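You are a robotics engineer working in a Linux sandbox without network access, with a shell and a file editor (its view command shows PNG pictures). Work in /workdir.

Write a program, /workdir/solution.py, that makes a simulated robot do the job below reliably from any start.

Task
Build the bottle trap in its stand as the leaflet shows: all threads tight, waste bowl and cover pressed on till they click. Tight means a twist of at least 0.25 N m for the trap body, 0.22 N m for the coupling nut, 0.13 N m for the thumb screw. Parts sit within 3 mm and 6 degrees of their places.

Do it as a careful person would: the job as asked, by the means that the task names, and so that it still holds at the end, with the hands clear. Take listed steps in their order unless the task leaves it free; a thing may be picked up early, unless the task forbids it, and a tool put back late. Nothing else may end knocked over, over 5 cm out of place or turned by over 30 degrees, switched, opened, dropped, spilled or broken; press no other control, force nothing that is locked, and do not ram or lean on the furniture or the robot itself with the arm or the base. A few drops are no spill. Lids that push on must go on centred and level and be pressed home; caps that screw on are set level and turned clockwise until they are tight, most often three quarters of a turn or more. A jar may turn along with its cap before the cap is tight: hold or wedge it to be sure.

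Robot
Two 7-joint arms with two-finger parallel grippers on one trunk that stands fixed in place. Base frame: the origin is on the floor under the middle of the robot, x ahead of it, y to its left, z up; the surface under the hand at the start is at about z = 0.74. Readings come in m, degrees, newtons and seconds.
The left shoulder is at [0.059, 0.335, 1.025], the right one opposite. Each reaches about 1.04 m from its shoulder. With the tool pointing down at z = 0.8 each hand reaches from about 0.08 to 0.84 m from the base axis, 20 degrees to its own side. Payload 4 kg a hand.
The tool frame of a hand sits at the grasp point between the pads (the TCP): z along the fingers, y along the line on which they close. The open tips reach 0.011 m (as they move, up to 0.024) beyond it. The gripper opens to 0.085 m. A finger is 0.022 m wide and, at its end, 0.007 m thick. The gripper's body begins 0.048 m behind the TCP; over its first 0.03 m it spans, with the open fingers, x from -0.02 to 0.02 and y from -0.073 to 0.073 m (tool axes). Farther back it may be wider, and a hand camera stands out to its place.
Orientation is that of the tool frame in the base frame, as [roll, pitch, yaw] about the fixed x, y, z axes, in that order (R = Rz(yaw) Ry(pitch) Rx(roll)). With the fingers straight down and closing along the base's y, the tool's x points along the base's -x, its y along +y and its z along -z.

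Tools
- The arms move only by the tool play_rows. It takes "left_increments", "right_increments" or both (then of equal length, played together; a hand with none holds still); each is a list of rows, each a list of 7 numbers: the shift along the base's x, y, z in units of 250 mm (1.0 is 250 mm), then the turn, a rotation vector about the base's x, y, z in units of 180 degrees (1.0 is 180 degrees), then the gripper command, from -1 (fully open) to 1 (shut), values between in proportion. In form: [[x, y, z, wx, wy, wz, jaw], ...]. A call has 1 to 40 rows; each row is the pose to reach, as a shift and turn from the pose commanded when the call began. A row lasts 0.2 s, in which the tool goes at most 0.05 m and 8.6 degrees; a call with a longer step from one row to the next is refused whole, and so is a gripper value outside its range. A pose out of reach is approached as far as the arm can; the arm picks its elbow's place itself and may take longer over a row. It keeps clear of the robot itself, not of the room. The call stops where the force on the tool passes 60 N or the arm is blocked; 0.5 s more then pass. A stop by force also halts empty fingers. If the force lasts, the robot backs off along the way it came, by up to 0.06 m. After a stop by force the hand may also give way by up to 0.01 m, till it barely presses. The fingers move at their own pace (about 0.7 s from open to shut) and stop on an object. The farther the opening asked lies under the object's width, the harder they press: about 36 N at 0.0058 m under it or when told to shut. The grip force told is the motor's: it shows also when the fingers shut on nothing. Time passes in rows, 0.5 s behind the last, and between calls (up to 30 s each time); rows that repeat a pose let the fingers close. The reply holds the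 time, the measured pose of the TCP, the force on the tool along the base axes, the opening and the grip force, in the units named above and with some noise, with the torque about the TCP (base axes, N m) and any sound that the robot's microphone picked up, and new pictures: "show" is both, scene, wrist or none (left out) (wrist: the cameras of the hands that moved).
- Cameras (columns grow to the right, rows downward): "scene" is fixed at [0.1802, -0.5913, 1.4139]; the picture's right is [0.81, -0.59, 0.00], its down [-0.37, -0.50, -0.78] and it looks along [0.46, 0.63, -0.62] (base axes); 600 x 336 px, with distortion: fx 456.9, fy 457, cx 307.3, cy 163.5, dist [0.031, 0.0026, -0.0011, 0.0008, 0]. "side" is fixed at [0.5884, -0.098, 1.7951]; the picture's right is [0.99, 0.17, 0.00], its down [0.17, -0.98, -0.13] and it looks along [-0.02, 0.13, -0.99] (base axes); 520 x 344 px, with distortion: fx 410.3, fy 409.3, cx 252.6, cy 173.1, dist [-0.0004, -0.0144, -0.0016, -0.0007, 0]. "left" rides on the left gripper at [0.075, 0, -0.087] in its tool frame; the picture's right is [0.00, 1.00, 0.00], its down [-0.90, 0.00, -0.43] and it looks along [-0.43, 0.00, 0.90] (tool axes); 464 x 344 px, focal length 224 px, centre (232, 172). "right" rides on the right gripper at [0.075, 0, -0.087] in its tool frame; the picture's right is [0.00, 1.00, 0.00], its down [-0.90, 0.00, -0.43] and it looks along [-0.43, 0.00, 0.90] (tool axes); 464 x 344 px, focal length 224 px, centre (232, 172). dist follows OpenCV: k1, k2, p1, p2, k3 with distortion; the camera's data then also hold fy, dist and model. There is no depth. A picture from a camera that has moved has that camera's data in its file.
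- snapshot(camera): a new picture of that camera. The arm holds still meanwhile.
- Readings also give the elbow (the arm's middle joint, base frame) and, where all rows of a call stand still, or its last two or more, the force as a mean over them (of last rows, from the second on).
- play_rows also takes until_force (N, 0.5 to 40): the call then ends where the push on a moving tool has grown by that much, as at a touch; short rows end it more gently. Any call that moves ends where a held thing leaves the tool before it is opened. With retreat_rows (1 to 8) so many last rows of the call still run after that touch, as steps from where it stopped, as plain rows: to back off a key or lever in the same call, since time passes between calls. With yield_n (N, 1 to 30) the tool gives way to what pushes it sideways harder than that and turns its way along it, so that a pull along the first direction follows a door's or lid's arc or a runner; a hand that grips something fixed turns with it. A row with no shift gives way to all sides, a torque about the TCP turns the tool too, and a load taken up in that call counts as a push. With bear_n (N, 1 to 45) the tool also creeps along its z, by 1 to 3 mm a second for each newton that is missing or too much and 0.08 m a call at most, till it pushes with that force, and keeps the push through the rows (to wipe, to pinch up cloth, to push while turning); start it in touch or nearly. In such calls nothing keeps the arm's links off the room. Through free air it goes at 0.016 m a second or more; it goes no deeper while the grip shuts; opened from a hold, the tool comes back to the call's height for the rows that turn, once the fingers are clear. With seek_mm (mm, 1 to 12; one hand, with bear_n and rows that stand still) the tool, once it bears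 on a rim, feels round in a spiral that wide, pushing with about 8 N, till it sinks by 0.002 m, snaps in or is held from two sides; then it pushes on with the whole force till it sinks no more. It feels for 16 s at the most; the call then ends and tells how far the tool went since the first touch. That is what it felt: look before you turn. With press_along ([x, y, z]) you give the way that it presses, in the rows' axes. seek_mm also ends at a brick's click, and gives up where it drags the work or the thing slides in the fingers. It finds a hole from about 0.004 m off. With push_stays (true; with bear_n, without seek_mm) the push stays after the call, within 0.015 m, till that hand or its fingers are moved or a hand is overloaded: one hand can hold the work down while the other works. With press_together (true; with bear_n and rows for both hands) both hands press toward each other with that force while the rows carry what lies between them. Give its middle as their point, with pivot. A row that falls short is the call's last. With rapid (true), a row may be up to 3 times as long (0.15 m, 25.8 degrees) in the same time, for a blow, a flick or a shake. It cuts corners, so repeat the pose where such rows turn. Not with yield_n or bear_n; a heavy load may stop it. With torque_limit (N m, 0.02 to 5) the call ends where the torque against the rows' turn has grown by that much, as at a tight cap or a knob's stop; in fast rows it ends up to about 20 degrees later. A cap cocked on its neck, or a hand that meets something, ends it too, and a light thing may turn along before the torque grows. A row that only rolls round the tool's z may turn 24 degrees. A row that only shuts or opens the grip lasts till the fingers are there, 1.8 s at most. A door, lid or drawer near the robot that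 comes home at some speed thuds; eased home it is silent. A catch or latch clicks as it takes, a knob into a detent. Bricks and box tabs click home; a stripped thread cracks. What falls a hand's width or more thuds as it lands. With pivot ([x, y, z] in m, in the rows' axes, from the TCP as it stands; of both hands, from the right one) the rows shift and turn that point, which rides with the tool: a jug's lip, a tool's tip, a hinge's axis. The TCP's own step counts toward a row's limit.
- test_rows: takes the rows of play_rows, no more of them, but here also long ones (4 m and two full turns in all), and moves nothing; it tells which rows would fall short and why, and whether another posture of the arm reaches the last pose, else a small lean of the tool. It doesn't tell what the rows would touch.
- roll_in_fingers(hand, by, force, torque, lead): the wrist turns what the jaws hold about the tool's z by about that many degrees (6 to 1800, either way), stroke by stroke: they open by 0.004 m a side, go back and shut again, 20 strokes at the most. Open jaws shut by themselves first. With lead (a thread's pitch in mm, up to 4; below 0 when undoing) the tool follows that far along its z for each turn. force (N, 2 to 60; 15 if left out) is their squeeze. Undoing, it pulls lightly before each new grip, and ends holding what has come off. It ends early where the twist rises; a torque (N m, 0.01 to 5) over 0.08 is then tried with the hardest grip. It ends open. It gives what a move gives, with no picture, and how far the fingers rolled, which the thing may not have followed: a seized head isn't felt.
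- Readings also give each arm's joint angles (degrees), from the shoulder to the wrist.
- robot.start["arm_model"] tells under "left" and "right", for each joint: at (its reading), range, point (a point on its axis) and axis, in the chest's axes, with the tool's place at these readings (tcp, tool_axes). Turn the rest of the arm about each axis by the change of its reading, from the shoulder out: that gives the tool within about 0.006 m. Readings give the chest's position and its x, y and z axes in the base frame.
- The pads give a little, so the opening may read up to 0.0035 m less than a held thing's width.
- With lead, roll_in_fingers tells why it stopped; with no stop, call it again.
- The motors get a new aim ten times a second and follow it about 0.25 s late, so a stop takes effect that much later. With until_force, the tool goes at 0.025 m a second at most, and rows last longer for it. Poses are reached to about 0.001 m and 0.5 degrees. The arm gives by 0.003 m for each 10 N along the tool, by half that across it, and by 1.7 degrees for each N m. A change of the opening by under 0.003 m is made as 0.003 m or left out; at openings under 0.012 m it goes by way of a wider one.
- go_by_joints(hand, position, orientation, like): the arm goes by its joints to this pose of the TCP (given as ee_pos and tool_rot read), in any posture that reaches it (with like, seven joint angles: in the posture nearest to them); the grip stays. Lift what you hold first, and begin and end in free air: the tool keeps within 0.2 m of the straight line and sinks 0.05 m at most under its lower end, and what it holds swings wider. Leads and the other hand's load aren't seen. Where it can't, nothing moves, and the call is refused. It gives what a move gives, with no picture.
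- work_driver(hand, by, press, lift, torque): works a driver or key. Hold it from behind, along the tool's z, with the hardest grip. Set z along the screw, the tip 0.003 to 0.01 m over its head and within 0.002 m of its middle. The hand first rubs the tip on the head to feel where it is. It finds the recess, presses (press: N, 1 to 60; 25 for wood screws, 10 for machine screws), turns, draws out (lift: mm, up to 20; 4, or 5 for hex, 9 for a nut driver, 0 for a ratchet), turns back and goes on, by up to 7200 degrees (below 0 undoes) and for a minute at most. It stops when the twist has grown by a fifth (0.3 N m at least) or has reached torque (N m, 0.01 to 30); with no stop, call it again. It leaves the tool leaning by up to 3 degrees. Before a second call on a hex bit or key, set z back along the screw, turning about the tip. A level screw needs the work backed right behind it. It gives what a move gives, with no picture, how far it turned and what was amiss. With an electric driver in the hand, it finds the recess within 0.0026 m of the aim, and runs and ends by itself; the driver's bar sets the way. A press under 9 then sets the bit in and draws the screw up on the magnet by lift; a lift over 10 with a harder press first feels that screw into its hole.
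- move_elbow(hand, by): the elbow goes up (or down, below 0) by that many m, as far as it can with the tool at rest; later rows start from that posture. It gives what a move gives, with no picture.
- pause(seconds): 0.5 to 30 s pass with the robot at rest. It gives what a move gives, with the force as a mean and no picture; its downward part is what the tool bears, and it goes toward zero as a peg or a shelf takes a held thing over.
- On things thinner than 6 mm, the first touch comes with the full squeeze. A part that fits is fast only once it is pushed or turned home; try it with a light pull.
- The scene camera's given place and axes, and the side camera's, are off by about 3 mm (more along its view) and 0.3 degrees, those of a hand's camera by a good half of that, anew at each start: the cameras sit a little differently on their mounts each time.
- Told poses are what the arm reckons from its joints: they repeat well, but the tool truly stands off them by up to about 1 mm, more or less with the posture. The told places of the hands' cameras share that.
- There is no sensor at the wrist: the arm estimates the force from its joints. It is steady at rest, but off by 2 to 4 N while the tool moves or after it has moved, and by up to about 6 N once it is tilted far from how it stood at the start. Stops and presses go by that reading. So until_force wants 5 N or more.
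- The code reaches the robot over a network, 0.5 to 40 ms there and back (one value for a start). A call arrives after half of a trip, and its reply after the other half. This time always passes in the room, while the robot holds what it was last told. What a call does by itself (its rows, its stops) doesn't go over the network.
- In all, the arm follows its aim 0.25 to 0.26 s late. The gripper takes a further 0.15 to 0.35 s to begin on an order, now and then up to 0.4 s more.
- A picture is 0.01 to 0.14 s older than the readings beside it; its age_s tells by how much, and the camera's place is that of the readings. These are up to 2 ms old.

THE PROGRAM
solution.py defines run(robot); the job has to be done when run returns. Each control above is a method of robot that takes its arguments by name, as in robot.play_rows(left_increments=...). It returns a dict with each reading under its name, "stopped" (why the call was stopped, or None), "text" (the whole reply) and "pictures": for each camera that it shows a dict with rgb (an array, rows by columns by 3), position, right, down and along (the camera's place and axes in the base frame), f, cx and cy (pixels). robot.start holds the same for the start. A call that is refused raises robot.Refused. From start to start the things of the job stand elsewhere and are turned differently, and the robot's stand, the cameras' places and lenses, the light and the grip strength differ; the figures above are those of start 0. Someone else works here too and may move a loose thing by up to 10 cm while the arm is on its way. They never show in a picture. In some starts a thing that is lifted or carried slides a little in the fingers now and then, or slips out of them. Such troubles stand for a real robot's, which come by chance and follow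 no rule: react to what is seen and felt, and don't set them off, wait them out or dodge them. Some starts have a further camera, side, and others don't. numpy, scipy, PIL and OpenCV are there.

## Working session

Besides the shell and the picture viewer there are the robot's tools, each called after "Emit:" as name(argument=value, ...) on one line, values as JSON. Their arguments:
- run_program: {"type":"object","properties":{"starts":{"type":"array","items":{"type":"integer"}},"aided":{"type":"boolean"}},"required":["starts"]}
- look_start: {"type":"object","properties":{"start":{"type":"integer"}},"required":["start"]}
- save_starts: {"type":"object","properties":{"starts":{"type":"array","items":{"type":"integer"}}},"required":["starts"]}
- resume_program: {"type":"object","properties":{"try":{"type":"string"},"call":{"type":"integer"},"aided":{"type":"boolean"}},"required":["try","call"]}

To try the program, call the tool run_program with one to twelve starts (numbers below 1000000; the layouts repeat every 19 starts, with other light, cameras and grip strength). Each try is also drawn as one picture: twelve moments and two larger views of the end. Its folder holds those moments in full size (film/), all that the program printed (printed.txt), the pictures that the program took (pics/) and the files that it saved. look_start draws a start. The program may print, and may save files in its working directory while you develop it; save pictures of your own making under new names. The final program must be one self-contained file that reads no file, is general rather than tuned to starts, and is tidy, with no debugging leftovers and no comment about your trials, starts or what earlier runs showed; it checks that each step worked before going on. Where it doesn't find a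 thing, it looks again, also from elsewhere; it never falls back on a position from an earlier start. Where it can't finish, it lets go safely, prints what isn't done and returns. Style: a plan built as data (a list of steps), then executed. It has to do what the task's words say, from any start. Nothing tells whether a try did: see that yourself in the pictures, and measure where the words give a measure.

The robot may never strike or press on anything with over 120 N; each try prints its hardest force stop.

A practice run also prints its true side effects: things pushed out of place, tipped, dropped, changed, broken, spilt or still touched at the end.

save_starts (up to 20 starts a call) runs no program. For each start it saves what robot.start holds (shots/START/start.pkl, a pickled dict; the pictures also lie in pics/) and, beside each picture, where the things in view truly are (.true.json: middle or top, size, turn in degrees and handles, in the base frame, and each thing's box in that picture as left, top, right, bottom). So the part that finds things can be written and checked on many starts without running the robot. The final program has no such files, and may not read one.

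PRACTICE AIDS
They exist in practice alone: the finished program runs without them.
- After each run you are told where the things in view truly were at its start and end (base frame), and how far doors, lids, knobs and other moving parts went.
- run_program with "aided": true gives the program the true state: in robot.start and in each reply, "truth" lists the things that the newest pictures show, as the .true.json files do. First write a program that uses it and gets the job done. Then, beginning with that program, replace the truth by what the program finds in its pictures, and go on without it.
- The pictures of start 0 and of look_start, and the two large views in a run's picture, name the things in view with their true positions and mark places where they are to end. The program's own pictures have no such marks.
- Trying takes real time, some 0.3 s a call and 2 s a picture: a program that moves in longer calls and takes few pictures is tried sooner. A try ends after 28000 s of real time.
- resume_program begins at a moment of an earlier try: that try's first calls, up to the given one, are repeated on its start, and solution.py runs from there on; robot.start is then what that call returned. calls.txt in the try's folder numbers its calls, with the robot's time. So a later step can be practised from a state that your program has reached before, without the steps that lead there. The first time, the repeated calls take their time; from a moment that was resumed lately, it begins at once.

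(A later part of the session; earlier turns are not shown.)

```bash
cd /workdir; ls; wc -l src/*.py; cat mk2.sh; cat src/a_geom.py src/b_parts.py src/c_hand.py
```

```text
cs.py
dev.py
devlib.py
df1.py
df2.py
dimfit.py
e1.py
e10.py
e2.py
e3.py
e4.py
e5.py
e6.py
e7.py
e8.py
e9.py
geo.py
gv.py
lib.py
mk.sh
mk2.sh
mont.py
pics
runs
s1.py
shots
show.py
solution.py
src
start0
t1.py
t2.py
t3.py
t4.py
t5.py
t6.py
t7.py
tab.py
v
vis0.py
  209 src/a_geom.py
   96 src/b_parts.py
   44 src/c_hand.py
  213 src/d_vision.py
  200 src/e_scene.py
  169 src/f_arm.py
  322 src/g_job.py
 1253 total
#!/bin/bash
(for f in src/*.py; do cat $f; echo; echo; done; cat dev.py "$1") > solution.py
import itertools
from dataclasses import dataclass, field, replace
from functools import cached_property, lru_cache

import cv2
import numpy as np
from scipy import ndimage, optimize
from scipy.spatial.transform import Rotation

MM = 0.001
EX, EY, EZ = np.eye(3)


# ---------------------------------------------------------------- frames

def turn(axis, degrees):
    return Rotation.from_rotvec(np.asarray(axis, float) * degrees, degrees=True).as_matrix()


def frame(rot=np.eye(3), pos=(0, 0, 0)):
    pose = np.eye(4)
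    pose[:3, :3], pose[:3, 3] = rot, pos
    return pose


def shift(x=0.0, y=0.0, z=0.0):
    return frame(pos=(x, y, z))


def inverse(pose):
    return frame(pose[:3, :3].T, -pose[:3, :3].T @ pose[:3, 3])


def apply(pose, points):
    return np.asarray(points) @ pose[:3, :3].T + pose[:3, 3]


def rotation_vector(rot):
    return Rotation.from_matrix(rot).as_rotvec(degrees=True)


def unit(vector):
    return vector / np.maximum(np.linalg.norm(vector, axis=-1, keepdims=True), 1e-12)


def angle_between(a, b):
    return float(np.degrees(np.arccos(np.clip(unit(a) @ unit(b), -1, 1))))


def heading(vector):
    return float(np.degrees(np.arctan2(vector[1], vector[0])))


def wrap(degrees, period=360.0):
    return (degrees + period / 2) % period - period / 2


def turned_about(pose, point, rot):
    return frame(rot, point - rot @ point) @ pose


def blend(start, end, share):
    rot = Rotation.from_rotvec(rotation_vector(end[:3, :3] @ start[:3, :3].T) * share, degrees=True).as_matrix()
    return frame(rot @ start[:3, :3], start[:3, 3] + share * (end[:3, 3] - start[:3, 3]))


def gap(a, b):
    """Distance and angle between two poses."""
    return np.linalg.norm(a[:3, 3] - b[:3, 3]), np.linalg.norm(rotation_vector(a[:3, :3] @ b[:3, :3].T))


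# ---------------------------------------------------------------- shapes

class Solid:
    """A turned solid, or a regular prism, from its counter-clockwise (radius, height) outline in mm."""

    CELL = 0.25 * MM

    def __init__(self, outline, sides=0, pose=np.eye(4)):
        self.outline = np.array(outline, float) * MM
        self.sides, self.pose, self.to_local = sides, pose, np.linalg.inv(pose)
        cells = np.round(self.outline / self.CELL).astype(np.int32) + 8
        cells[cells[:, 0] == 8, 0] = 0
        section = np.zeros(cells.max(0)[::-1] + 8, np.uint8)
        cv2.fillPoly(section, [cells], 1)
        self.section = cv2.erode(section, np.ones((4, 4), np.uint8)).astype(bool)

    def contains(self, points):
        x, y, z = np.moveaxis(apply(self.to_local, points), -1, 0)
        radius = np.hypot(x, y)
        if self.sides:
            step = 2 * np.pi / self.sides
            radius = radius * np.cos((np.arctan2(y, x) + step / 2) % step - step / 2)
        rows, cols = self.section.shape
        return self.section[np.clip((z / self.CELL + 8.5).astype(int), 0, rows - 1),
                            np.minimum((radius / self.CELL + 8.5).astype(int), cols - 1)]

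    def ring(self, radius, height, angles):
        if self.sides:
            step = 2 * np.pi / self.sides
            facing = np.round(angles / step) * step
            radius = radius / np.cos(angles - facing)
        else:
            facing = angles
        flat = np.zeros_like(angles)
        return (np.stack([radius * np.cos(angles), radius * np.sin(angles), flat + height], -1),
                np.stack([-np.sin(facing), np.cos(facing), flat], -1))

    def edges(self, eye, spacing):
        """Points and tangents of the creases and of the outline as seen from the eye."""
        ex, ey, ez = apply(self.to_local, eye)
        found = []
        for (r0, z0), (r1, z1) in zip(self.outline, np.roll(self.outline, -1, 0)):
            if r0 > 0:
                count = max(8, int(2 * np.pi * r0 / spacing))
                found.append(self.ring(r0, z0, (np.arange(count) + 0.5) * 2 * np.pi / count))
            if z1 - z0 < 2.4 * MM or min(r0, r1) <= 0:
                continue
            if self.sides:
                angles = (np.arange(self.sides) + 0.5) * 2 * np.pi / self.sides
            else:
                cosine = (r0 + (r1 - r0) / (z1 - z0) * (ez - z0)) / max(np.hypot(ex, ey), 1e-9)
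                if abs(cosine) >= 1:
                    continue
                angles = np.arctan2(ey, ex) + np.arccos(cosine) * np.array([-1, 1])
            count = max(1, int((z1 - z0) / spacing))
            share = (np.arange(count)[:, None] + 0.5) / count
            for low, high in zip(self.ring(r0, z0, angles)[0], self.ring(r1, z1, angles)[0]):
                found.append((low + share * (high - low), np.tile(unit(high - low), (count, 1))))
        points, tangents = (np.concatenate(column) for column in zip(*found))
        return apply(self.pose, points), tangents @ self.pose[:3, :3].T

    def surface(self, spacing):
        points = []
        for start, end in zip(self.outline, np.roll(self.outline, -1, 0)):
            count = max(1, int(round(np.linalg.norm(end - start) / spacing)))
            for radius, height in start + (end - start) * np.arange(count)[:, None] / count:
                around = max(1, int(np.ceil(2 * np.pi * radius / spacing)))
                points.append(self.ring(radius, height, np.arange(around) * 2 * np.pi / around)[0])
        return apply(self.pose, np.concatenate(points))


class Box:
    """A box between two corners given in mm."""

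    def __init__(self, low, high):
        self.low, self.high = np.array(low, float) * MM, np.array(high, float) * MM

    def contains(self, points):
        return np.all((points > self.low + 0.3 * MM) & (points < self.high - 0.3 * MM), -1)

    def edges(self, eye, spacing):
        points, tangents = [], []
        for axis in range(3):
            count = max(1, int((self.high - self.low)[axis] / spacing))
            for corner in itertools.product(*[(self.low[i], self.high[i]) if i != axis else (0,) for i in range(3)]):
                along = self.low[axis] + (self.high - self.low)[axis] * (np.arange(count) + 0.5) / count
                points.append(np.array(corner) + along[:, None] * np.eye(3)[axis])
                tangents.append(np.tile(np.eye(3)[axis], (count, 1)))
        return np.concatenate(points), np.concatenate(tangents)

    def surface(self, spacing):
        ticks = [np.linspace(a, b, int(np.ceil((b - a) / spacing)) + 1) for a, b in zip(self.low, self.high)]
        points = np.stack(np.meshgrid(*ticks), -1).reshape(-1, 3)
        return points[~self.contains(points)]


class Shape:
    """A union of solids."""

    def __init__(self, *solids):
        self.solids = solids
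        self.cloud = np.concatenate([solid.surface(4 * MM) for solid in solids])
        self.middle = (self.cloud.min(0) + self.cloud.max(0)) / 2
        self.reach = np.linalg.norm(self.cloud - self.middle, axis=1).max()
        self.samples = self.cloud[np.linspace(0, len(self.cloud) - 1, 97).astype(int)]

    def contains(self, points):
        return np.any([solid.contains(points) for solid in self.solids], 0)

    def hides(self, points, eye, step=1.0 * MM):
        """Which points lie behind this shape as seen from the eye, all in the shape's frame."""
        hidden = np.zeros(len(points), bool)
        rays = unit(eye - points)
        nearest = np.sum((self.middle - points) * rays, 1)
        chord = self.reach ** 2 - np.sum((self.middle - points) ** 2, 1) + nearest ** 2
        close = (chord > 0) & (nearest + np.sqrt(np.abs(chord)) > 0)
        if close.any():
            first = np.maximum(nearest - np.sqrt(np.abs(chord)), 0.6 * MM)[close]
            length = (nearest + np.sqrt(np.abs(chord)))[close] - first
            travel = first[:, None] + np.arange(0, max(length.max(), step), step)
            samples = points[close, None] + travel[..., None] * rays[close, None]
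            hidden[close] = self.contains(samples.astype(np.float32)).any(1)
        return hidden

    def visible_edges(self, eye, spacing):
        points, tangents = (np.concatenate(column) for column in zip(*[s.edges(eye, spacing) for s in self.solids]))
        seen = ~self.hides(points, eye)
        return points[seen], tangents[seen]

    def settled(self, down):
        """The pose in which the shape comes to rest at height 0 when it is set down this way round."""
        arms, basis = self.cloud - self.cloud.mean(0), np.eye(3)[np.abs(down) < 0.5]
        if not down[2]:
            lean = optimize.minimize(lambda lean: (arms @ unit(down + lean @ basis)).max(), [0, 0], method="Nelder-Mead",
                                     options={"initial_simplex": [[0.05, 0.05], [-0.05, 0.05], [0, -0.05]]}).x
            down = unit(down + lean @ basis)
        rot = turn(unit(np.cross(down, -EZ)) if down[2] < 1 else EX, angle_between(down, -EZ))
        return frame(rot, -EZ * (self.cloud @ rot[2]).min())
# ---------------------------------------------------------------- the kit (lengths in mm)

def tube(inner, outer, height, foot=0.0):
    return [(inner, foot), (outer, foot), (outer, foot + height), (inner, foot + height)]


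def turned(*outline):
    return Shape(Solid(outline))


def rails(x, y):
    return [Box((x - 34, y + side * 12 - 3.3, 0), (x + 34, y + side * 12 + 3.3, 7)) for side in (-1, 1)]


@dataclass(frozen=True, eq=False)
class Item:
    """A piece of the kit. Its frame has the origin under its foot and z along its axis."""

    name: str
    colour: str
    shape: Shape
    width: float = 0.0       # across the place where it is gripped
    grip: float = 0.0        # of the finger tips above its foot
    seat: float = 0.0        # of its foot above the board, once it is home
    proud: float = 0.0       # how far above the seat it rests before it is screwed or pressed home
    period: float = 0.0      # degrees after which it looks the same again; 0 if it is round
    squashed: float = 0.0    # width of a rubber ring in the shut fingers

    @property
    def height(self):
        return self.shape.cloud[:, 2].max()

    @property
    def is_ring(self):
        return self.height < 10 * MM

    @cached_property
    def gripped(self):
        """The item as it looks between the fingers, which close along its y."""
        if not self.squashed:
            return self
        outline, squash = self.shape.solids[0].outline / MM, np.diag([1, self.squashed / self.width, 1, 1])
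        return replace(self, shape=Shape(Solid(outline, pose=squash)), width=self.squashed)

    @cached_property
    def rests(self):
        """The ways it can lie on a level surface: upright, on a side, upside down; a ring also on its rails."""
        if self.is_ring:
            return [shift(z=RAIL_HEIGHT), np.eye(4)]
        side = self.shape.settled(EY)
        sides = [side] if abs(side[2, 2]) < 0.99 else []
        if self.period == 360:
            sides += [side @ frame(turn(EZ, -roll)) for roll in (102, 204)]
        return [np.eye(4), *sides, self.shape.settled(EZ)]


TABLE_HEIGHT, BOARD_THICKNESS, RAIL_HEIGHT = 0.74, 16 * MM, 7 * MM
BOARD_HALF_SIZE = np.array([145, 360]) * MM
SCREW_PEG = shift(5 * MM, -220 * MM)
FIXTURES = Shape(*rails(95, 130), *rails(-85, 220), *rails(-85, 305), *rails(5, -130), *rails(95, -130),
                 Solid(tube(0, 12, 22), pose=shift(5 * MM, 220 * MM)), Solid(tube(3.4, 9, 15), pose=SCREW_PEG))
BOARD = Item("parts board", "board", Shape(Box((-145, -360, -16), (145, 360, 0)), *FIXTURES.solids), period=360)
STAND = Item("stand", "wood", Shape(Box((-70, -80, 0), (70, 80, 20)),
                                    Solid(tube(25.8, 36, 14, 20), 6, frame(turn(EZ, 90)))), period=180)

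CUP = Item("trap cup", "white", Shape(
    Solid([(0, 15.4), (29.6, 15.4), (29.6, 40.6), (26.1, 40.6), (26.1, 58), (23.3, 58), (23.3, 19), (0, 19)]),
    Solid(tube(0, 25.2, 15.4), 6, frame(turn(EZ, 90)))), width=52, grip=44, seat=20, period=60)
SIEVE = Item("hair sieve", "teal", turned((0, 0), (22.5, 0), (22.5, 49), (19.4, 49), (19.4, 2), (0, 2)),
             width=44.8, grip=36, seat=39)
SEAL = Item("cup seal", "black", turned(*tube(26.6, 30, 5)), width=60, grip=0.8, seat=60.4, squashed=27.2)
BODY = Item("trap body", "white", Shape(
    Solid([(27, 0), (29.7, 0), (29.7, 62.5), (27.2, 64.5), (20.9, 64.5), (20.9, 76), (16.6, 76), (16.6, 60), (27, 60)]),
    Solid(tube(13, 16, 42.5, 27), pose=frame(turn(EY, 90), (0, 0, 43 * MM)))),
    width=42, grip=66, seat=65, proud=6, period=360)
PIPE = Item("dip pipe", "grey", turned((13, 0), (15.8, 0), (15.8, 71.6), (19.3, 71.6), (19.3, 74.6), (15.8, 74.6),
                                       (15.8, 127), (13, 127)), width=32, grip=98, seat=69.4)
WASHER = Item("pipe washer", "red", turned(*tube(16.5, 20.5, 7)), width=41, grip=0.8, seat=144, squashed=19)
SLIP_RING = Item("slip ring", "blue", turned(*tube(16.6, 20.5, 5)), width=40.8, grip=0.8, seat=151)
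NUT = Item("coupling nut", "white", turned((22.2, 0), (25.3, 0), (25.3, 29), (17.2, 29), (17.2, 26.2), (22.2, 26.2)),
           width=50.8, grip=13, seat=133, proud=4)
BOWL = Item("waste bowl", "white", turned(
    (16.3, 0), (20, 0), (20, 19.2), (25.7, 19.2), (25.7, 36.7), (29.9, 36.7), (29.9, 40.5), (24.2, 40.5), (24.2, 48),
    (21.9, 48), (21.9, 22), (6.5, 22), (6.5, 29.5), (3.3, 29.5), (3.3, 18), (16.3, 18)),
    width=48.4, grip=41.5, seat=178, proud=1.2)
GASKET = Item("waste gasket", "orange", turned(*tube(24.9, 30, 5)), width=60, grip=0.8, seat=218.4, squashed=27.4)
FIBRE_WASHER = Item("fibre washer", "yellow", turned(*tube(24.7, 30, 4)), width=59.6, grip=0.7, seat=223.2)
STRAINER = Item("waste strainer", "steel", turned(
    (3.7, 0), (21.3, 0), (21.3, 16.1), (29.7, 16.1), (29.7, 18.5), (19.1, 18.5), (19.1, 2.2), (3.7, 2.2)),
    width=59.2, grip=12, seat=211.2)
SCREW = Item("thumb screw", "brass", turned((0, 0), (2.7, 0), (2.7, 13.2), (8.8, 13.2), (8.8, 43), (0, 43)),
             width=17.6, grip=30, seat=202, proud=6)
COVER = Item("waste cover", "steel", turned(
    (9.3, 0), (13.8, 0), (13.8, 11.2), (29, 11.2), (29, 15.7), (25.9, 18.8), (0, 18.8), (0, 11.2), (9.3, 11.2)),
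    width=57.6, grip=9, seat=233.6, proud=1.6)
PARTS = (CUP, SIEVE, SEAL, BODY, PIPE, WASHER, SLIP_RING, NUT, BOWL, GASKET, FIBRE_WASHER, STRAINER, SCREW, COVER)
# ---------------------------------------------------------------- the hand (tool frame)

FULL_OPENING, PAD_HALF_WIDTH = 0.085, 11 * MM
DOWN = np.diag([-1.0, 1.0, -1.0])


def tip_reach(opening):
    """How far the finger tips reach beyond the tool's origin at this opening."""
    sine = 0.643 - (FULL_OPENING - opening) / 2 / 0.05715
    return 0.011 + 0.05715 * (np.sqrt(1 - sine ** 2) - 0.766)


def tool_rotation(yaw, pitch=0.0):
    """Fingers down, camera opposite to the yaw heading; the pitch swings the fingers toward that heading."""
    return turn(EZ, yaw) @ turn(EY, -pitch) @ DOWN


def hand_boxes(opening):
    """Boxes that enclose the hand and the wrist; the first two are the pads."""
    y, z = opening / 2 / MM, tip_reach(opening) / MM
    fingers = [(11, y, y + 7, z - 37.5, z), (8, y, y + 15, z - 10, z - 4), (8, y, y + 19, z - 17, z - 10),
               (12, y, y + 25, z - 26, z - 17), (18, y, y + 33, z - 45, z - 26),
               (20, max(y - 8, 0), min(y + 45, 76), z - 62, z - 42), (20, 0, 76, -92, z - 60)]
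    boxes = [Box((-x, min(s * y0, s * y1), z0), (x, max(s * y0, s * y1), z1))
             for x, y0, y1, z0, z1 in fingers for s in (-1, 1)]
    return boxes + [Box((-20, -42, -100), (20, 42, -48)), Box((-55, -20, -121), (-30, 20, -81)),
                    Box((62, -25, -115), (98, 25, -81)), Box((38, -20, -125), (75, 20, -100)),
                    Box((35, -45, -177), (85, 45, -128)), Box((-42, -42, -360), (42, 42, -97))]


@lru_cache
def hand_cloud(opening):
    """Points on the hand, closer together on the fingers."""
    return np.concatenate([box.surface((5 if i < 10 else 12) * MM) for i, box in enumerate(hand_boxes(opening))])


def grasp_pose(item, spin, pitch, grip, deepest=np.inf):
    """The tool's pose in the item's frame, with the pads' lowest corner at the grip height and near the item's axis."""
    cosine, sine = np.cos(np.radians(pitch)), np.sin(np.radians(abs(pitch)))
    reach = tip_reach(item.width * MM)
    past_axis = min(max(PAD_HALF_WIDTH * (2 * cosine - max(0, 1 - abs(pitch) / 30)), 10 * MM), deepest)
    along = (past_axis - reach * sine - PAD_HALF_WIDTH * cosine) * np.sign(pitch)
    tool = frame(tool_rotation(0, pitch), (along, 0, grip + reach * cosine + PAD_HALF_WIDTH * sine))
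    return frame(turn(EZ, spin)) @ tool
```

```bash
cd /workdir; cat src/d_vision.py src/e_scene.py
```

```text
# ---------------------------------------------------------------- pictures

BOARD_RGB = np.array([72.0, 88.0, 76.0])
# log(red/green), log(blue/green), their spread, and the range of log brightness, with the board at BOARD_RGB
COLOURS = {"board": (-0.18, -0.13, 0.07, 3.3, 4.62), "table": (-0.20, -0.17, 0.07, 4.8, 5.5),
           "wood": (0.30, -0.38, 0.12, 3.6, 5.4), "white": (0.04, 0.01, 0.08, 4.3, 5.9),
           "grey": (0.02, 0.04, 0.08, 3.4, 5.1), "steel": (0.03, 0.03, 0.08, 3.6, 5.9),
           "black": (0.0, -0.06, 0.16, 2.0, 3.95), "teal": (-0.80, 0.0, 0.30, 2.6, 5.0),
           "blue": (-0.25, 0.45, 0.20, 3.6, 5.4), "red": (0.85, -0.05, 0.25, 3.2, 5.2),
           "orange": (0.70, -0.75, 0.22, 3.4, 5.2), "yellow": (0.20, -0.95, 0.25, 3.6, 5.4),
           "brass": (0.30, -0.90, 0.28, 3.0, 5.4)}
KINDRED = ({"white", "grey", "steel", "black"}, {"yellow", "brass"})
DIRECTIONS = 8


class View:
    """A hand camera's picture with the camera's pose; the hand in it is masked out."""

    def __init__(self, picture, tool, opening, mount, tint=None):
        axes = Rotation.from_matrix(np.transpose([picture[key] for key in ("right", "down", "along")])).as_matrix()
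        self.told, self.tool, self.opening = frame(axes, picture["position"]), tool, opening
        self.focal, self.centre = picture["f"], np.array([picture["cx"], picture["cy"]]) - 0.5
        self.raw = cv2.GaussianBlur(np.asarray(picture["rgb"], np.float32), (0, 0), 0.6)
        self.size = np.array(self.raw.shape[1::-1])
        self.set_mount(mount)
        self.tint = self.board_colour() if tint is None else tint
        self.image, self.shares = np.float32(self.raw * BOARD_RGB / self.tint), {}

    def set_mount(self, mount):
        self.camera = self.told @ mount
        self.eye = self.camera[:3, 3]
        hand = np.zeros(self.raw.shape[:2], np.uint8)
        for box in hand_boxes(self.opening)[:15]:
            corners = self.project(apply(self.tool, list(itertools.product(*zip(box.low, box.high)))))
            cv2.fillConvexPoly(hand, cv2.convexHull(np.round(corners).astype(np.int32)), 1)
        self.free = cv2.dilate(hand, np.ones((5, 5), np.uint8)) == 0
        self.free[:3], self.free[-3:], self.free[:, :3], self.free[:, -3:] = False, False, False, False

    def board_colour(self):
        """The darker green in the picture."""
        red, green, blue = np.moveaxis(self.raw, -1, 0)
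        greenish = self.free & (green > 1.04 * red) & (green > 1.06 * blue) & (green > 30)
        pixels = self.raw[greenish] if greenish.any() else BOARD_RGB[None]
        return np.median(pixels[pixels[:, 1] <= np.median(pixels[:, 1])], 0)

    def project(self, points):
        local = (points - self.eye) @ self.camera[:3, :3]
        return local[..., :2] / np.maximum(local[..., 2:], 0.005) * self.focal + self.centre

    def pixels(self, uv):
        cols, rows = np.moveaxis(np.clip(uv + 0.5, 0, self.size - 1).astype(int), -1, 0)
        return rows, cols

    def sees(self, points):
        return self.free[self.pixels(self.project(points))]

    @cached_property
    def likeness(self):
        """For each colour, how much each pixel looks like it."""
        red, green, blue = np.moveaxis(np.log(self.image + 8), -1, 0)
        level, likeness = (red + green + blue) / 3, {}
        for name, (warm, cool, spread, darkest, brightest) in COLOURS.items():
            misfit = (((red - green - warm) ** 2 + (blue - green - cool) ** 2) / spread ** 2
                      + (level - np.clip(level, darkest, brightest)) ** 2 / 0.12 ** 2)
            likeness[name] = 1 / (1 + misfit / 2) ** 2
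        return likeness

    def share(self, colour):
        """For each pixel, how surely it has this colour rather than an unrelated one."""
        if colour not in self.shares:
            kin = next((group for group in KINDRED if colour in group), set()) - {colour}
            best = np.max([likeness for name, likeness in self.likeness.items() if name not in kin], 0)
            self.shares[colour] = (self.likeness[colour] / (best + 0.01)) ** 2
        return self.shares[colour]

    @cached_property
    def edge_maps(self):
        """For each direction across an edge, how clear an edge there is at each pixel."""
        smooth = np.log(cv2.GaussianBlur(self.image, (0, 0), 0.5) + 25)
        across, down = (cv2.Sobel(smooth, -1, dx, 1 - dx) / 8 for dx in (1, 0))
        total = np.linalg.norm(np.hypot(across, down), axis=2) + 1e-6
        maps = []
        for angle in np.arange(DIRECTIONS) * np.pi / DIRECTIONS:
            slope = np.linalg.norm(across * np.cos(angle) + down * np.sin(angle), axis=2)
            maps.append(slope ** 2 / (slope ** 2 + 0.055 ** 2) * (slope / total) ** 4)
        return np.array(maps, np.float32)

    def hidden(self, points, others):
        hidden = np.zeros(len(points), bool)
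        for shape, pose in others:
            back = inverse(pose)
            hidden |= shape.hides(apply(back, points), apply(back, self.eye))
        return hidden

    def outline(self, shape, pose, others=(), pixels=2.5):
        """The shape's edge points and tangents (in its frame) that the camera can see."""
        eye = apply(inverse(pose), self.eye)
        spacing = pixels * np.linalg.norm(eye - shape.middle) / self.focal
        points, tangents = shape.visible_edges(eye, spacing)
        seen = ~self.hidden(apply(pose, points), others)
        return points[seen], tangents[seen]

    def across(self, points, tangents):
        """Pixels of edge points and the unit normals of the edges in the picture."""
        uv = self.project(points)
        along = unit(self.project(points + 1e-4 * tangents) - uv)
        return uv, along[:, ::-1] * [-1, 1]

    def measure(self, pose, outline, radius):
        """Finds the picture's edges near an outline: world points, pixel gradients, offsets and weights."""
        points = apply(pose, outline[0])
        uv, normal = self.across(points, outline[1] @ pose[:3, :3].T)
        steps = np.arange(-radius - 1, radius + 1.01, 0.25)
        profile = 0
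        for side in (-1, 0, 1):
            at = np.float32(uv[:, None] + steps[:, None] * normal[:, None] + side * (normal[:, ::-1] * [1, -1])[:, None])
            profile = profile + cv2.remap(self.image, at[..., 0], at[..., 1], cv2.INTER_CUBIC) / 3
        slope, steps = np.linalg.norm(profile[:, 4:] - profile[:, :-4], axis=2), steps[3:-3]
        before, here, after = slope[:, :-2], slope[:, 1:-1], slope[:, 2:]
        merit = (here >= after) * (here > before) * np.minimum(here, 30) * np.exp(-(steps / radius) ** 2)
        best = np.arange(len(uv)), merit.argmax(1)
        offset = steps[best[1]] + 0.125 * (before - after)[best] / np.minimum((before - 2 * here + after)[best], -1e-6)
        weight = np.clip((here[best] - 4) / 15, 0, 1) * (merit[best] > 0) / (1 + (offset / (0.4 * radius)) ** 2) ** 2
        gradient = np.stack([np.sum((self.project(points + 1e-5 * axis) - uv) * normal, 1) / 1e-5
                             for axis in np.eye(3)], 1)
        return points, gradient, np.where(weight > 0, offset, 0), weight * self.free[self.pixels(uv)]

    def agreement(self, item, pose, others=(), moves=np.zeros((1, 3))):
        """How well edges and colours bear out the item at the pose, after each move, and how much of it shows."""
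        points, tangents = self.outline(item.shape, pose, pixels=4)
        points, body = apply(pose, points), apply(pose, item.shape.samples)
        uv, normal = self.across(points, tangents @ pose[:3, :3].T)
        facing = np.round(np.arctan2(normal[:, 1], normal[:, 0]) * DIRECTIONS / np.pi).astype(int) % DIRECTIONS
        distance = np.linalg.norm(apply(pose, item.shape.middle) - self.eye)
        sideways = np.c_[normal, 0 * facing] @ self.camera[:3, :3].T * 3.5 * distance / self.focal
        beside = np.concatenate([points + sideways, points - sideways])
        behind = beside + unit(beside - self.eye) * 2 * item.shape.reach
        beside = beside[~self.hidden(behind, [(item.shape, pose)])]
        means, shown = [], 1.0
        for samples, layer in ((points, None), (body, self.share(item.colour)), (beside, self.share(item.colour))):
            rows, cols = self.pixels(self.project(samples + moves[:, None]))
            seen = self.free[rows, cols] & ~self.hidden(samples, others)
            values = self.edge_maps[facing, rows, cols] if layer is None else layer[rows, cols]
            means.append(np.sum(values * seen, 1) / (seen.sum(1) + 1))
            shown = np.minimum(shown, seen.sum(1) / (len(samples) + 1))
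        return np.sqrt(np.maximum(means[0] * (means[1] - means[2]), 0)), shown


# ---------------------------------------------------------------- fitting shapes to pictures

def twist_rows(points, gradient, centre, axes):
    """How a shift and a turn about the centre, in these axes, move edge points across their edges."""
    return np.hstack([gradient @ axes, np.cross(points - centre, gradient) @ axes])


def twisted(pose, twist, centre, axes=np.eye(3)):
    rot = Rotation.from_rotvec(axes @ twist[3:]).as_matrix()
    return shift(*(axes @ twist[:3])) @ turned_about(pose, centre, rot)


def variances(slack):
    """Variances from a slack: three shifts in mm and three turns in degrees."""
    return (np.array(slack) * np.repeat([MM, np.pi / 180], 3)) ** 2


def fit(shape, pose, views, slack, others=(), radius=4.0, axes=np.eye(3), centre=None):
    """Moves a shape, within its slack, until its edges lie on those in the pictures."""
    centre = apply(pose, shape.middle) if centre is None else centre
    prior, twist, found = 1 / variances(slack), np.zeros(6), pose
    for step in range(9):
        if step in (0, 4):
            outlines = [view.outline(shape, found, others) for view in views]
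        matrix, vector = np.diag(prior), -prior * twist
        for view, outline in zip(views, outlines):
            if len(outline[0]):
                points, gradient, offset, weight = view.measure(found, outline, max(1.5, radius * 0.72 ** step))
                rows = twist_rows(points, gradient, centre + axes @ twist[:3], axes)
                depth = np.r_[0.008 * (centre - view.eye) @ axes, 0, 0, 0]
                doubt = np.diag(variances((0.2, 0.2, 0.2, 0.4, 0.4, 0.1))) + np.outer(depth, depth)
                weighted = np.linalg.solve(np.eye(6) + (rows.T * weight) @ rows @ doubt, rows.T * weight)
                matrix, vector = matrix + weighted @ rows, vector + weighted @ offset
        twist = twist + np.linalg.solve(matrix, vector)
        found = twisted(pose, twist, centre, axes)
    return found


def calibrate(views, landmarks, others=()):
    """Finds how a camera sits on its mount, and where the landmarks are, from views at several headings."""
    mount, poses = np.eye(4), [pose for _, pose in landmarks]
    prior = 1 / np.concatenate([variances((2, 2, 2, 0.2, 0.2, 0.2))] + [variances((20, 20, 0.2, 0.03, 0.03, 3))] * len(poses))
    state = np.zeros(len(prior))
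    for step in range(10):
        if step in (0, 5):
            outlines = [[view.outline(shape, pose, others, pixels=4) for (shape, _), pose in zip(landmarks, poses)]
                        for view in views]
        matrix, vector = np.diag(prior), -prior * state
        for view, sights in zip(views, outlines):
            square, column = np.zeros_like(matrix), np.zeros_like(vector)
            for i, (pose, outline) in enumerate(zip(poses, sights)):
                points, gradient, offset, weight = view.measure(pose, outline, max(1.5, 6 * 0.75 ** step))
                rows = np.zeros((len(points), len(prior)))
                rows[:, :6] = -twist_rows(points, gradient, view.eye, view.camera[:3, :3])
                rows[:, 6 * i + 6:6 * i + 12] = twist_rows(points, gradient, pose[:3, 3], np.eye(3))
                square, column = square + (rows.T * weight) @ rows, column + rows.T @ (weight * offset)
            own = square[:, :6] @ np.linalg.inv(square[:6, :6] + np.diag(1 / variances((0.3, 0.3, 0.3, 0.04, 0.04, 0.04))))
            matrix, vector = matrix + square - own @ square[:6], vector + column - own @ column[:6]
        change = np.linalg.solve(matrix, vector)
        state += change
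        mount = mount @ twisted(np.eye(4), change[:6], np.zeros(3))
        poses = [twisted(pose, change[6 * i + 6:6 * i + 12], pose[:3, 3]) for i, pose in enumerate(poses)]
        for view in views:
            view.set_mount(mount)
    return mount, poses
# ---------------------------------------------------------------- finding things

CELL = 2 * MM
CONVINCING, UPSIDE_DOWN_DOUBT = 0.36, 0.13
LEVEL, ASKEW = (6, 6, 0.5, 0.3, 0.3, 12), (6, 6, 5, 10, 10, 12)


def evidence(views, colour, points):
    """From -0.5 to 0.5, how well the views agree that there is something of this colour at each point."""
    total, count = 0.0, 0.5
    for view in views:
        at = view.pixels(view.project(points))
        total, count = total + (view.share(colour)[at] - 0.5) * view.free[at], count + view.free[at]
    return np.float32(total / count)


def footprint(points, cell):
    """A filter that answers to the ground covered by the points, with other colours round it."""
    half = int(np.linalg.norm(points[:, :2], axis=1).max() / cell) + 7
    covered = np.zeros((2 * half + 1,) * 2, np.uint8)
    covered[tuple(np.round(points[:, :2] / cell).astype(int).T + half)] = 1
    covered = cv2.morphologyEx(covered, cv2.MORPH_CLOSE, np.ones((3, 3), np.uint8))
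    distance = ndimage.distance_transform_edt(~ndimage.binary_fill_holes(covered))
    border = (distance > 2) & (distance < 7)
    return np.float32(covered / covered.sum() - 0.6 * border / border.sum())


def likely_poses(item, rest, views, ground, count, step=12):
    """The poses on the ground, a grid of points, at which the item's colour fills its footprint best."""
    rest = shift(*-apply(rest, item.shape.middle)[:2]) @ rest
    cloud = apply(rest, item.shape.cloud)
    found = evidence(views, item.colour, ground + EZ * np.median(cloud[:, 2]))
    yaws = np.arange(0, (item.period if abs(rest[2, 2]) > 0.99 else 360) or 1, step)
    cell = ground[1, 0, 0] - ground[0, 0, 0]
    answers = np.array([cv2.filter2D(found, -1, footprint(cloud @ turn(EZ, yaw).T, cell)) for yaw in yaws])
    best, poses = answers.max(0), []
    for _ in range(count):
        at = np.unravel_index(best.argmax(), best.shape)
        if best[at] < 0.4 * answers.max():
            break
        poses.append(frame(turn(EZ, yaws[answers[:, at[0], at[1]].argmax()]), ground[at]) @ rest)
        best[np.linalg.norm(ground - ground[at], axis=2) < 30 * MM] = -1
    return poses


def best_views(views, item, pose, others=(), count=4):
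    """The views that show most of the item, and largest."""
    points = apply(pose, item.shape.samples[::4])
    shown = [np.mean(view.sees(points) & ~view.hidden(points, others)) for view in views]
    worth = [share ** 2 / np.linalg.norm(view.eye - pose[:3, 3]) for view, share in zip(views, shown)]
    return [views[i] for i in np.argsort(worth)[::-1][:count] if shown[i] > 0.2]


def agreement(item, pose, views, others=(), moves=np.zeros((1, 3))):
    """From 0 to 1, how well the views bear out the item at the pose, after each of the moves."""
    total, weight = np.zeros(len(moves)), 0.05
    for view in views:
        score, shown = view.agreement(item, pose, others, moves)
        total, weight = total + score * shown, weight + shown
    return total / weight


def track(item, pose, views, others=(), reach=8 * MM, slack=LEVEL):
    """Looks for the item on the level near a pose; returns how convincing the find is, and its pose."""
    views = best_views(views, item, pose, others)
    steps = np.arange(-reach, reach + MM, CELL)
    moves = np.array([(x, y, 0) for x in steps for y in steps])
    pose = shift(*moves[agreement(item, pose, views, others, moves).argmax()]) @ pose
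    pose = fit(item.shape, pose, views, slack, others)
    return agreement(item, pose, views, others)[0], pose


def ground_grid(centre, half_size, cell=CELL):
    x, y = (np.arange(middle - half, middle + half, cell) for middle, half in zip(centre[:2], half_size))
    return np.stack(np.broadcast_arrays(x[:, None], y, centre[2]), -1)


def find_slab(item, views, ground):
    """Finds the board or the stand, whichever way round it lies; returns how convincing the find is, and its pose."""
    pose = likely_poses(item, np.eye(4), views, ground, 1, step=3)[0]
    yaw = wrap(heading(pose[:3, 0]), 180)
    return max((track(item, frame(turn(EZ, yaw + extra), pose[:3, 3]), views, (), 24 * MM, (8, 8, 1, 0.1, 0.1, 3))
                for extra in range(0, int(item.period), 180)), key=lambda find: find[0])


def is_upright(item, pose):
    return (abs(pose[2, 2]) if item.is_ring else pose[2, 2]) > 0.9


def spun(item, pose, views, others):
    """The pose, turned about the item's own axis to where the views bear it out best."""
    views = best_views(views, item, pose, others)
    return max((pose @ frame(turn(EZ, spin)) for spin in np.arange(0, item.period, min(item.period / 12, 10))),
               key=lambda option: agreement(item, option, views, others)[0])


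class Scene:
    """Where the board, the stand and the parts are, and which parts are built in."""

    def __init__(self, board, stand):
        self.board, self.stand = board, stand
        self.poses, self.scores, self.built = {}, {}, []
        self.grid = ground_grid(board[:3, 3], (0.45, 0.6))
        self.backdrop = np.zeros(self.grid.shape[:2])

    def floor(self, points):
        """The height of the table, the board or the stand's plate under each point."""
        height = np.full(np.shape(points)[:-1], self.board[2, 3] - BOARD_THICKNESS)
        for item, pose in ((BOARD, self.board), (STAND, self.stand)):
            slab = item.shape.solids[0]
            over = np.all(np.abs(apply(inverse(pose), points)[..., :2]) < slab.high[:2], -1)
            height = np.where(over, pose[2, 3] + slab.high[2], height)
        return height

    def cells(self, points):
        index = np.round((points[..., :2] - self.grid[0, 0, :2]) / CELL).astype(int)
        return tuple(np.moveaxis(np.clip(index, 0, np.array(self.grid.shape[:2]) - 1), -1, 0))

    def others(self, *without):
        return [(item.shape, pose) for item, pose in self.poses.items() if item not in without]

    def top(self):
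        """The height of the highest part."""
        return max([apply(pose, shape.cloud)[:, 2].max() for shape, pose in self.others()] + [self.board[2, 3] + 0.04])

    def clashes(self, item, pose):
        """Whether the item at this pose would share its room with another loose part."""
        inner = apply(pose, item.shape.samples)
        for other, place in self.poses.items():
            local = apply(inverse(place), inner)
            inside = np.all((local > other.shape.cloud.min(0)) & (local < other.shape.cloud.max(0)), 1)
            if other is not item and inside.mean() > 0.3:
                return True
        return False

    def search(self, items, views, margin=0.12):
        """Searches the board, and the table within the margin of it, for the items; returns those not found."""
        corners = apply(self.board, [(x, y, 0) for x in (-1, 1) for y in (-1, 1)] * np.r_[BOARD_HALF_SIZE, 0])
        ground = ground_grid(self.board[:3, 3], np.ptp(corners, axis=0) / 2 + margin)
        ground[..., 2] = self.floor(ground)
        for item in items:
            self.poses.pop(item, None)
        finds = []
        for item in items:
            rivals = sum(other.colour == item.colour for other in PARTS)
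            for rest in item.rests:
                slack = LEVEL if abs(rest[2, 2]) > 0.99 else ASKEW
                for pose in likely_poses(item, rest, views, ground, rivals + 2):
                    if not self.clashes(item, pose):
                        score, pose = track(item, pose, views, self.others(), slack=slack)
                        finds.append((score - UPSIDE_DOWN_DOUBT * (rest[2, 2] < -0.99), pose, item, slack))
        self.finds = finds
        for score, pose, item, slack in sorted(finds, key=lambda find: -find[0]):
            least = max(CONVINCING, 0.7 * self.scores.get(item, 0))
            if score > least and item not in self.poses and not self.clashes(item, pose):
                if item.period:
                    score, pose = track(item, spun(item, pose, views, self.others()), views, self.others(), slack=slack)
                self.poses[item] = pose
                self.scores.setdefault(item, score)
        return [item for item in items if item not in self.poses]

    def map_backdrop(self, views):
        """Takes whatever hides the table behind the board for a slope like that of the propped leaflet."""
        table = self.grid - EZ * BOARD_THICKNESS
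        bare = np.zeros(table.shape[:2], np.float32)
        for view in views:
            at = view.pixels(view.project(table))
            bare = np.maximum(bare, (view.share("table") + view.share("board"))[at] * view.free[at])
        for shape, pose in self.others():
            bare[self.cells(apply(pose, shape.cloud))] = 1
        hidden = cv2.morphologyEx(np.uint8(bare < 0.5), cv2.MORPH_OPEN, np.ones((12, 12), np.uint8))
        behind = apply(inverse(self.board), table)[..., 0] * np.sign(self.board[0, 0]) - BOARD_HALF_SIZE[0]
        self.backdrop = hidden * (behind > 0) * (table[..., 2] + np.minimum(0.01 + 1.6 * behind, 0.26))


class Relief:
    """The heights of all that stands on the table, widened by a few margins."""

    MARGINS = (12 * MM, 8 * MM, 4 * MM)

    def __init__(self, scene, without=()):
        self.cells = scene.cells
        heights = np.float32(np.maximum(scene.floor(scene.grid), scene.backdrop))
        for shape, pose in [(FIXTURES, scene.board), (STAND.shape, scene.stand)] + scene.others(*without):
            points = apply(pose, shape.cloud)
            np.maximum.at(heights, self.cells(points), points[:, 2])
        discs = [cv2.getStructuringElement(cv2.MORPH_ELLIPSE, (2 * round(m / CELL) + 1,) * 2) for m in self.MARGINS]
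        self.heights = [cv2.dilate(heights, disc) for disc in discs]

    def room(self, points):
        """The widest margin with which the points can be lowered to where they are, or 0."""
        at, height = self.cells(points), points[:, 2]
        for margin, heights in zip(self.MARGINS, self.heights):
            if np.all(height - np.minimum(height - height.min(), margin) / 2 > heights[at] + 0.1 * MM):
                return margin
        return 0.0

    def lack(self, points):
        """How far the points have to rise to be well clear."""
        return np.max(self.heights[0][self.cells(points)] - points[:, 2]) + self.MARGINS[0]
```

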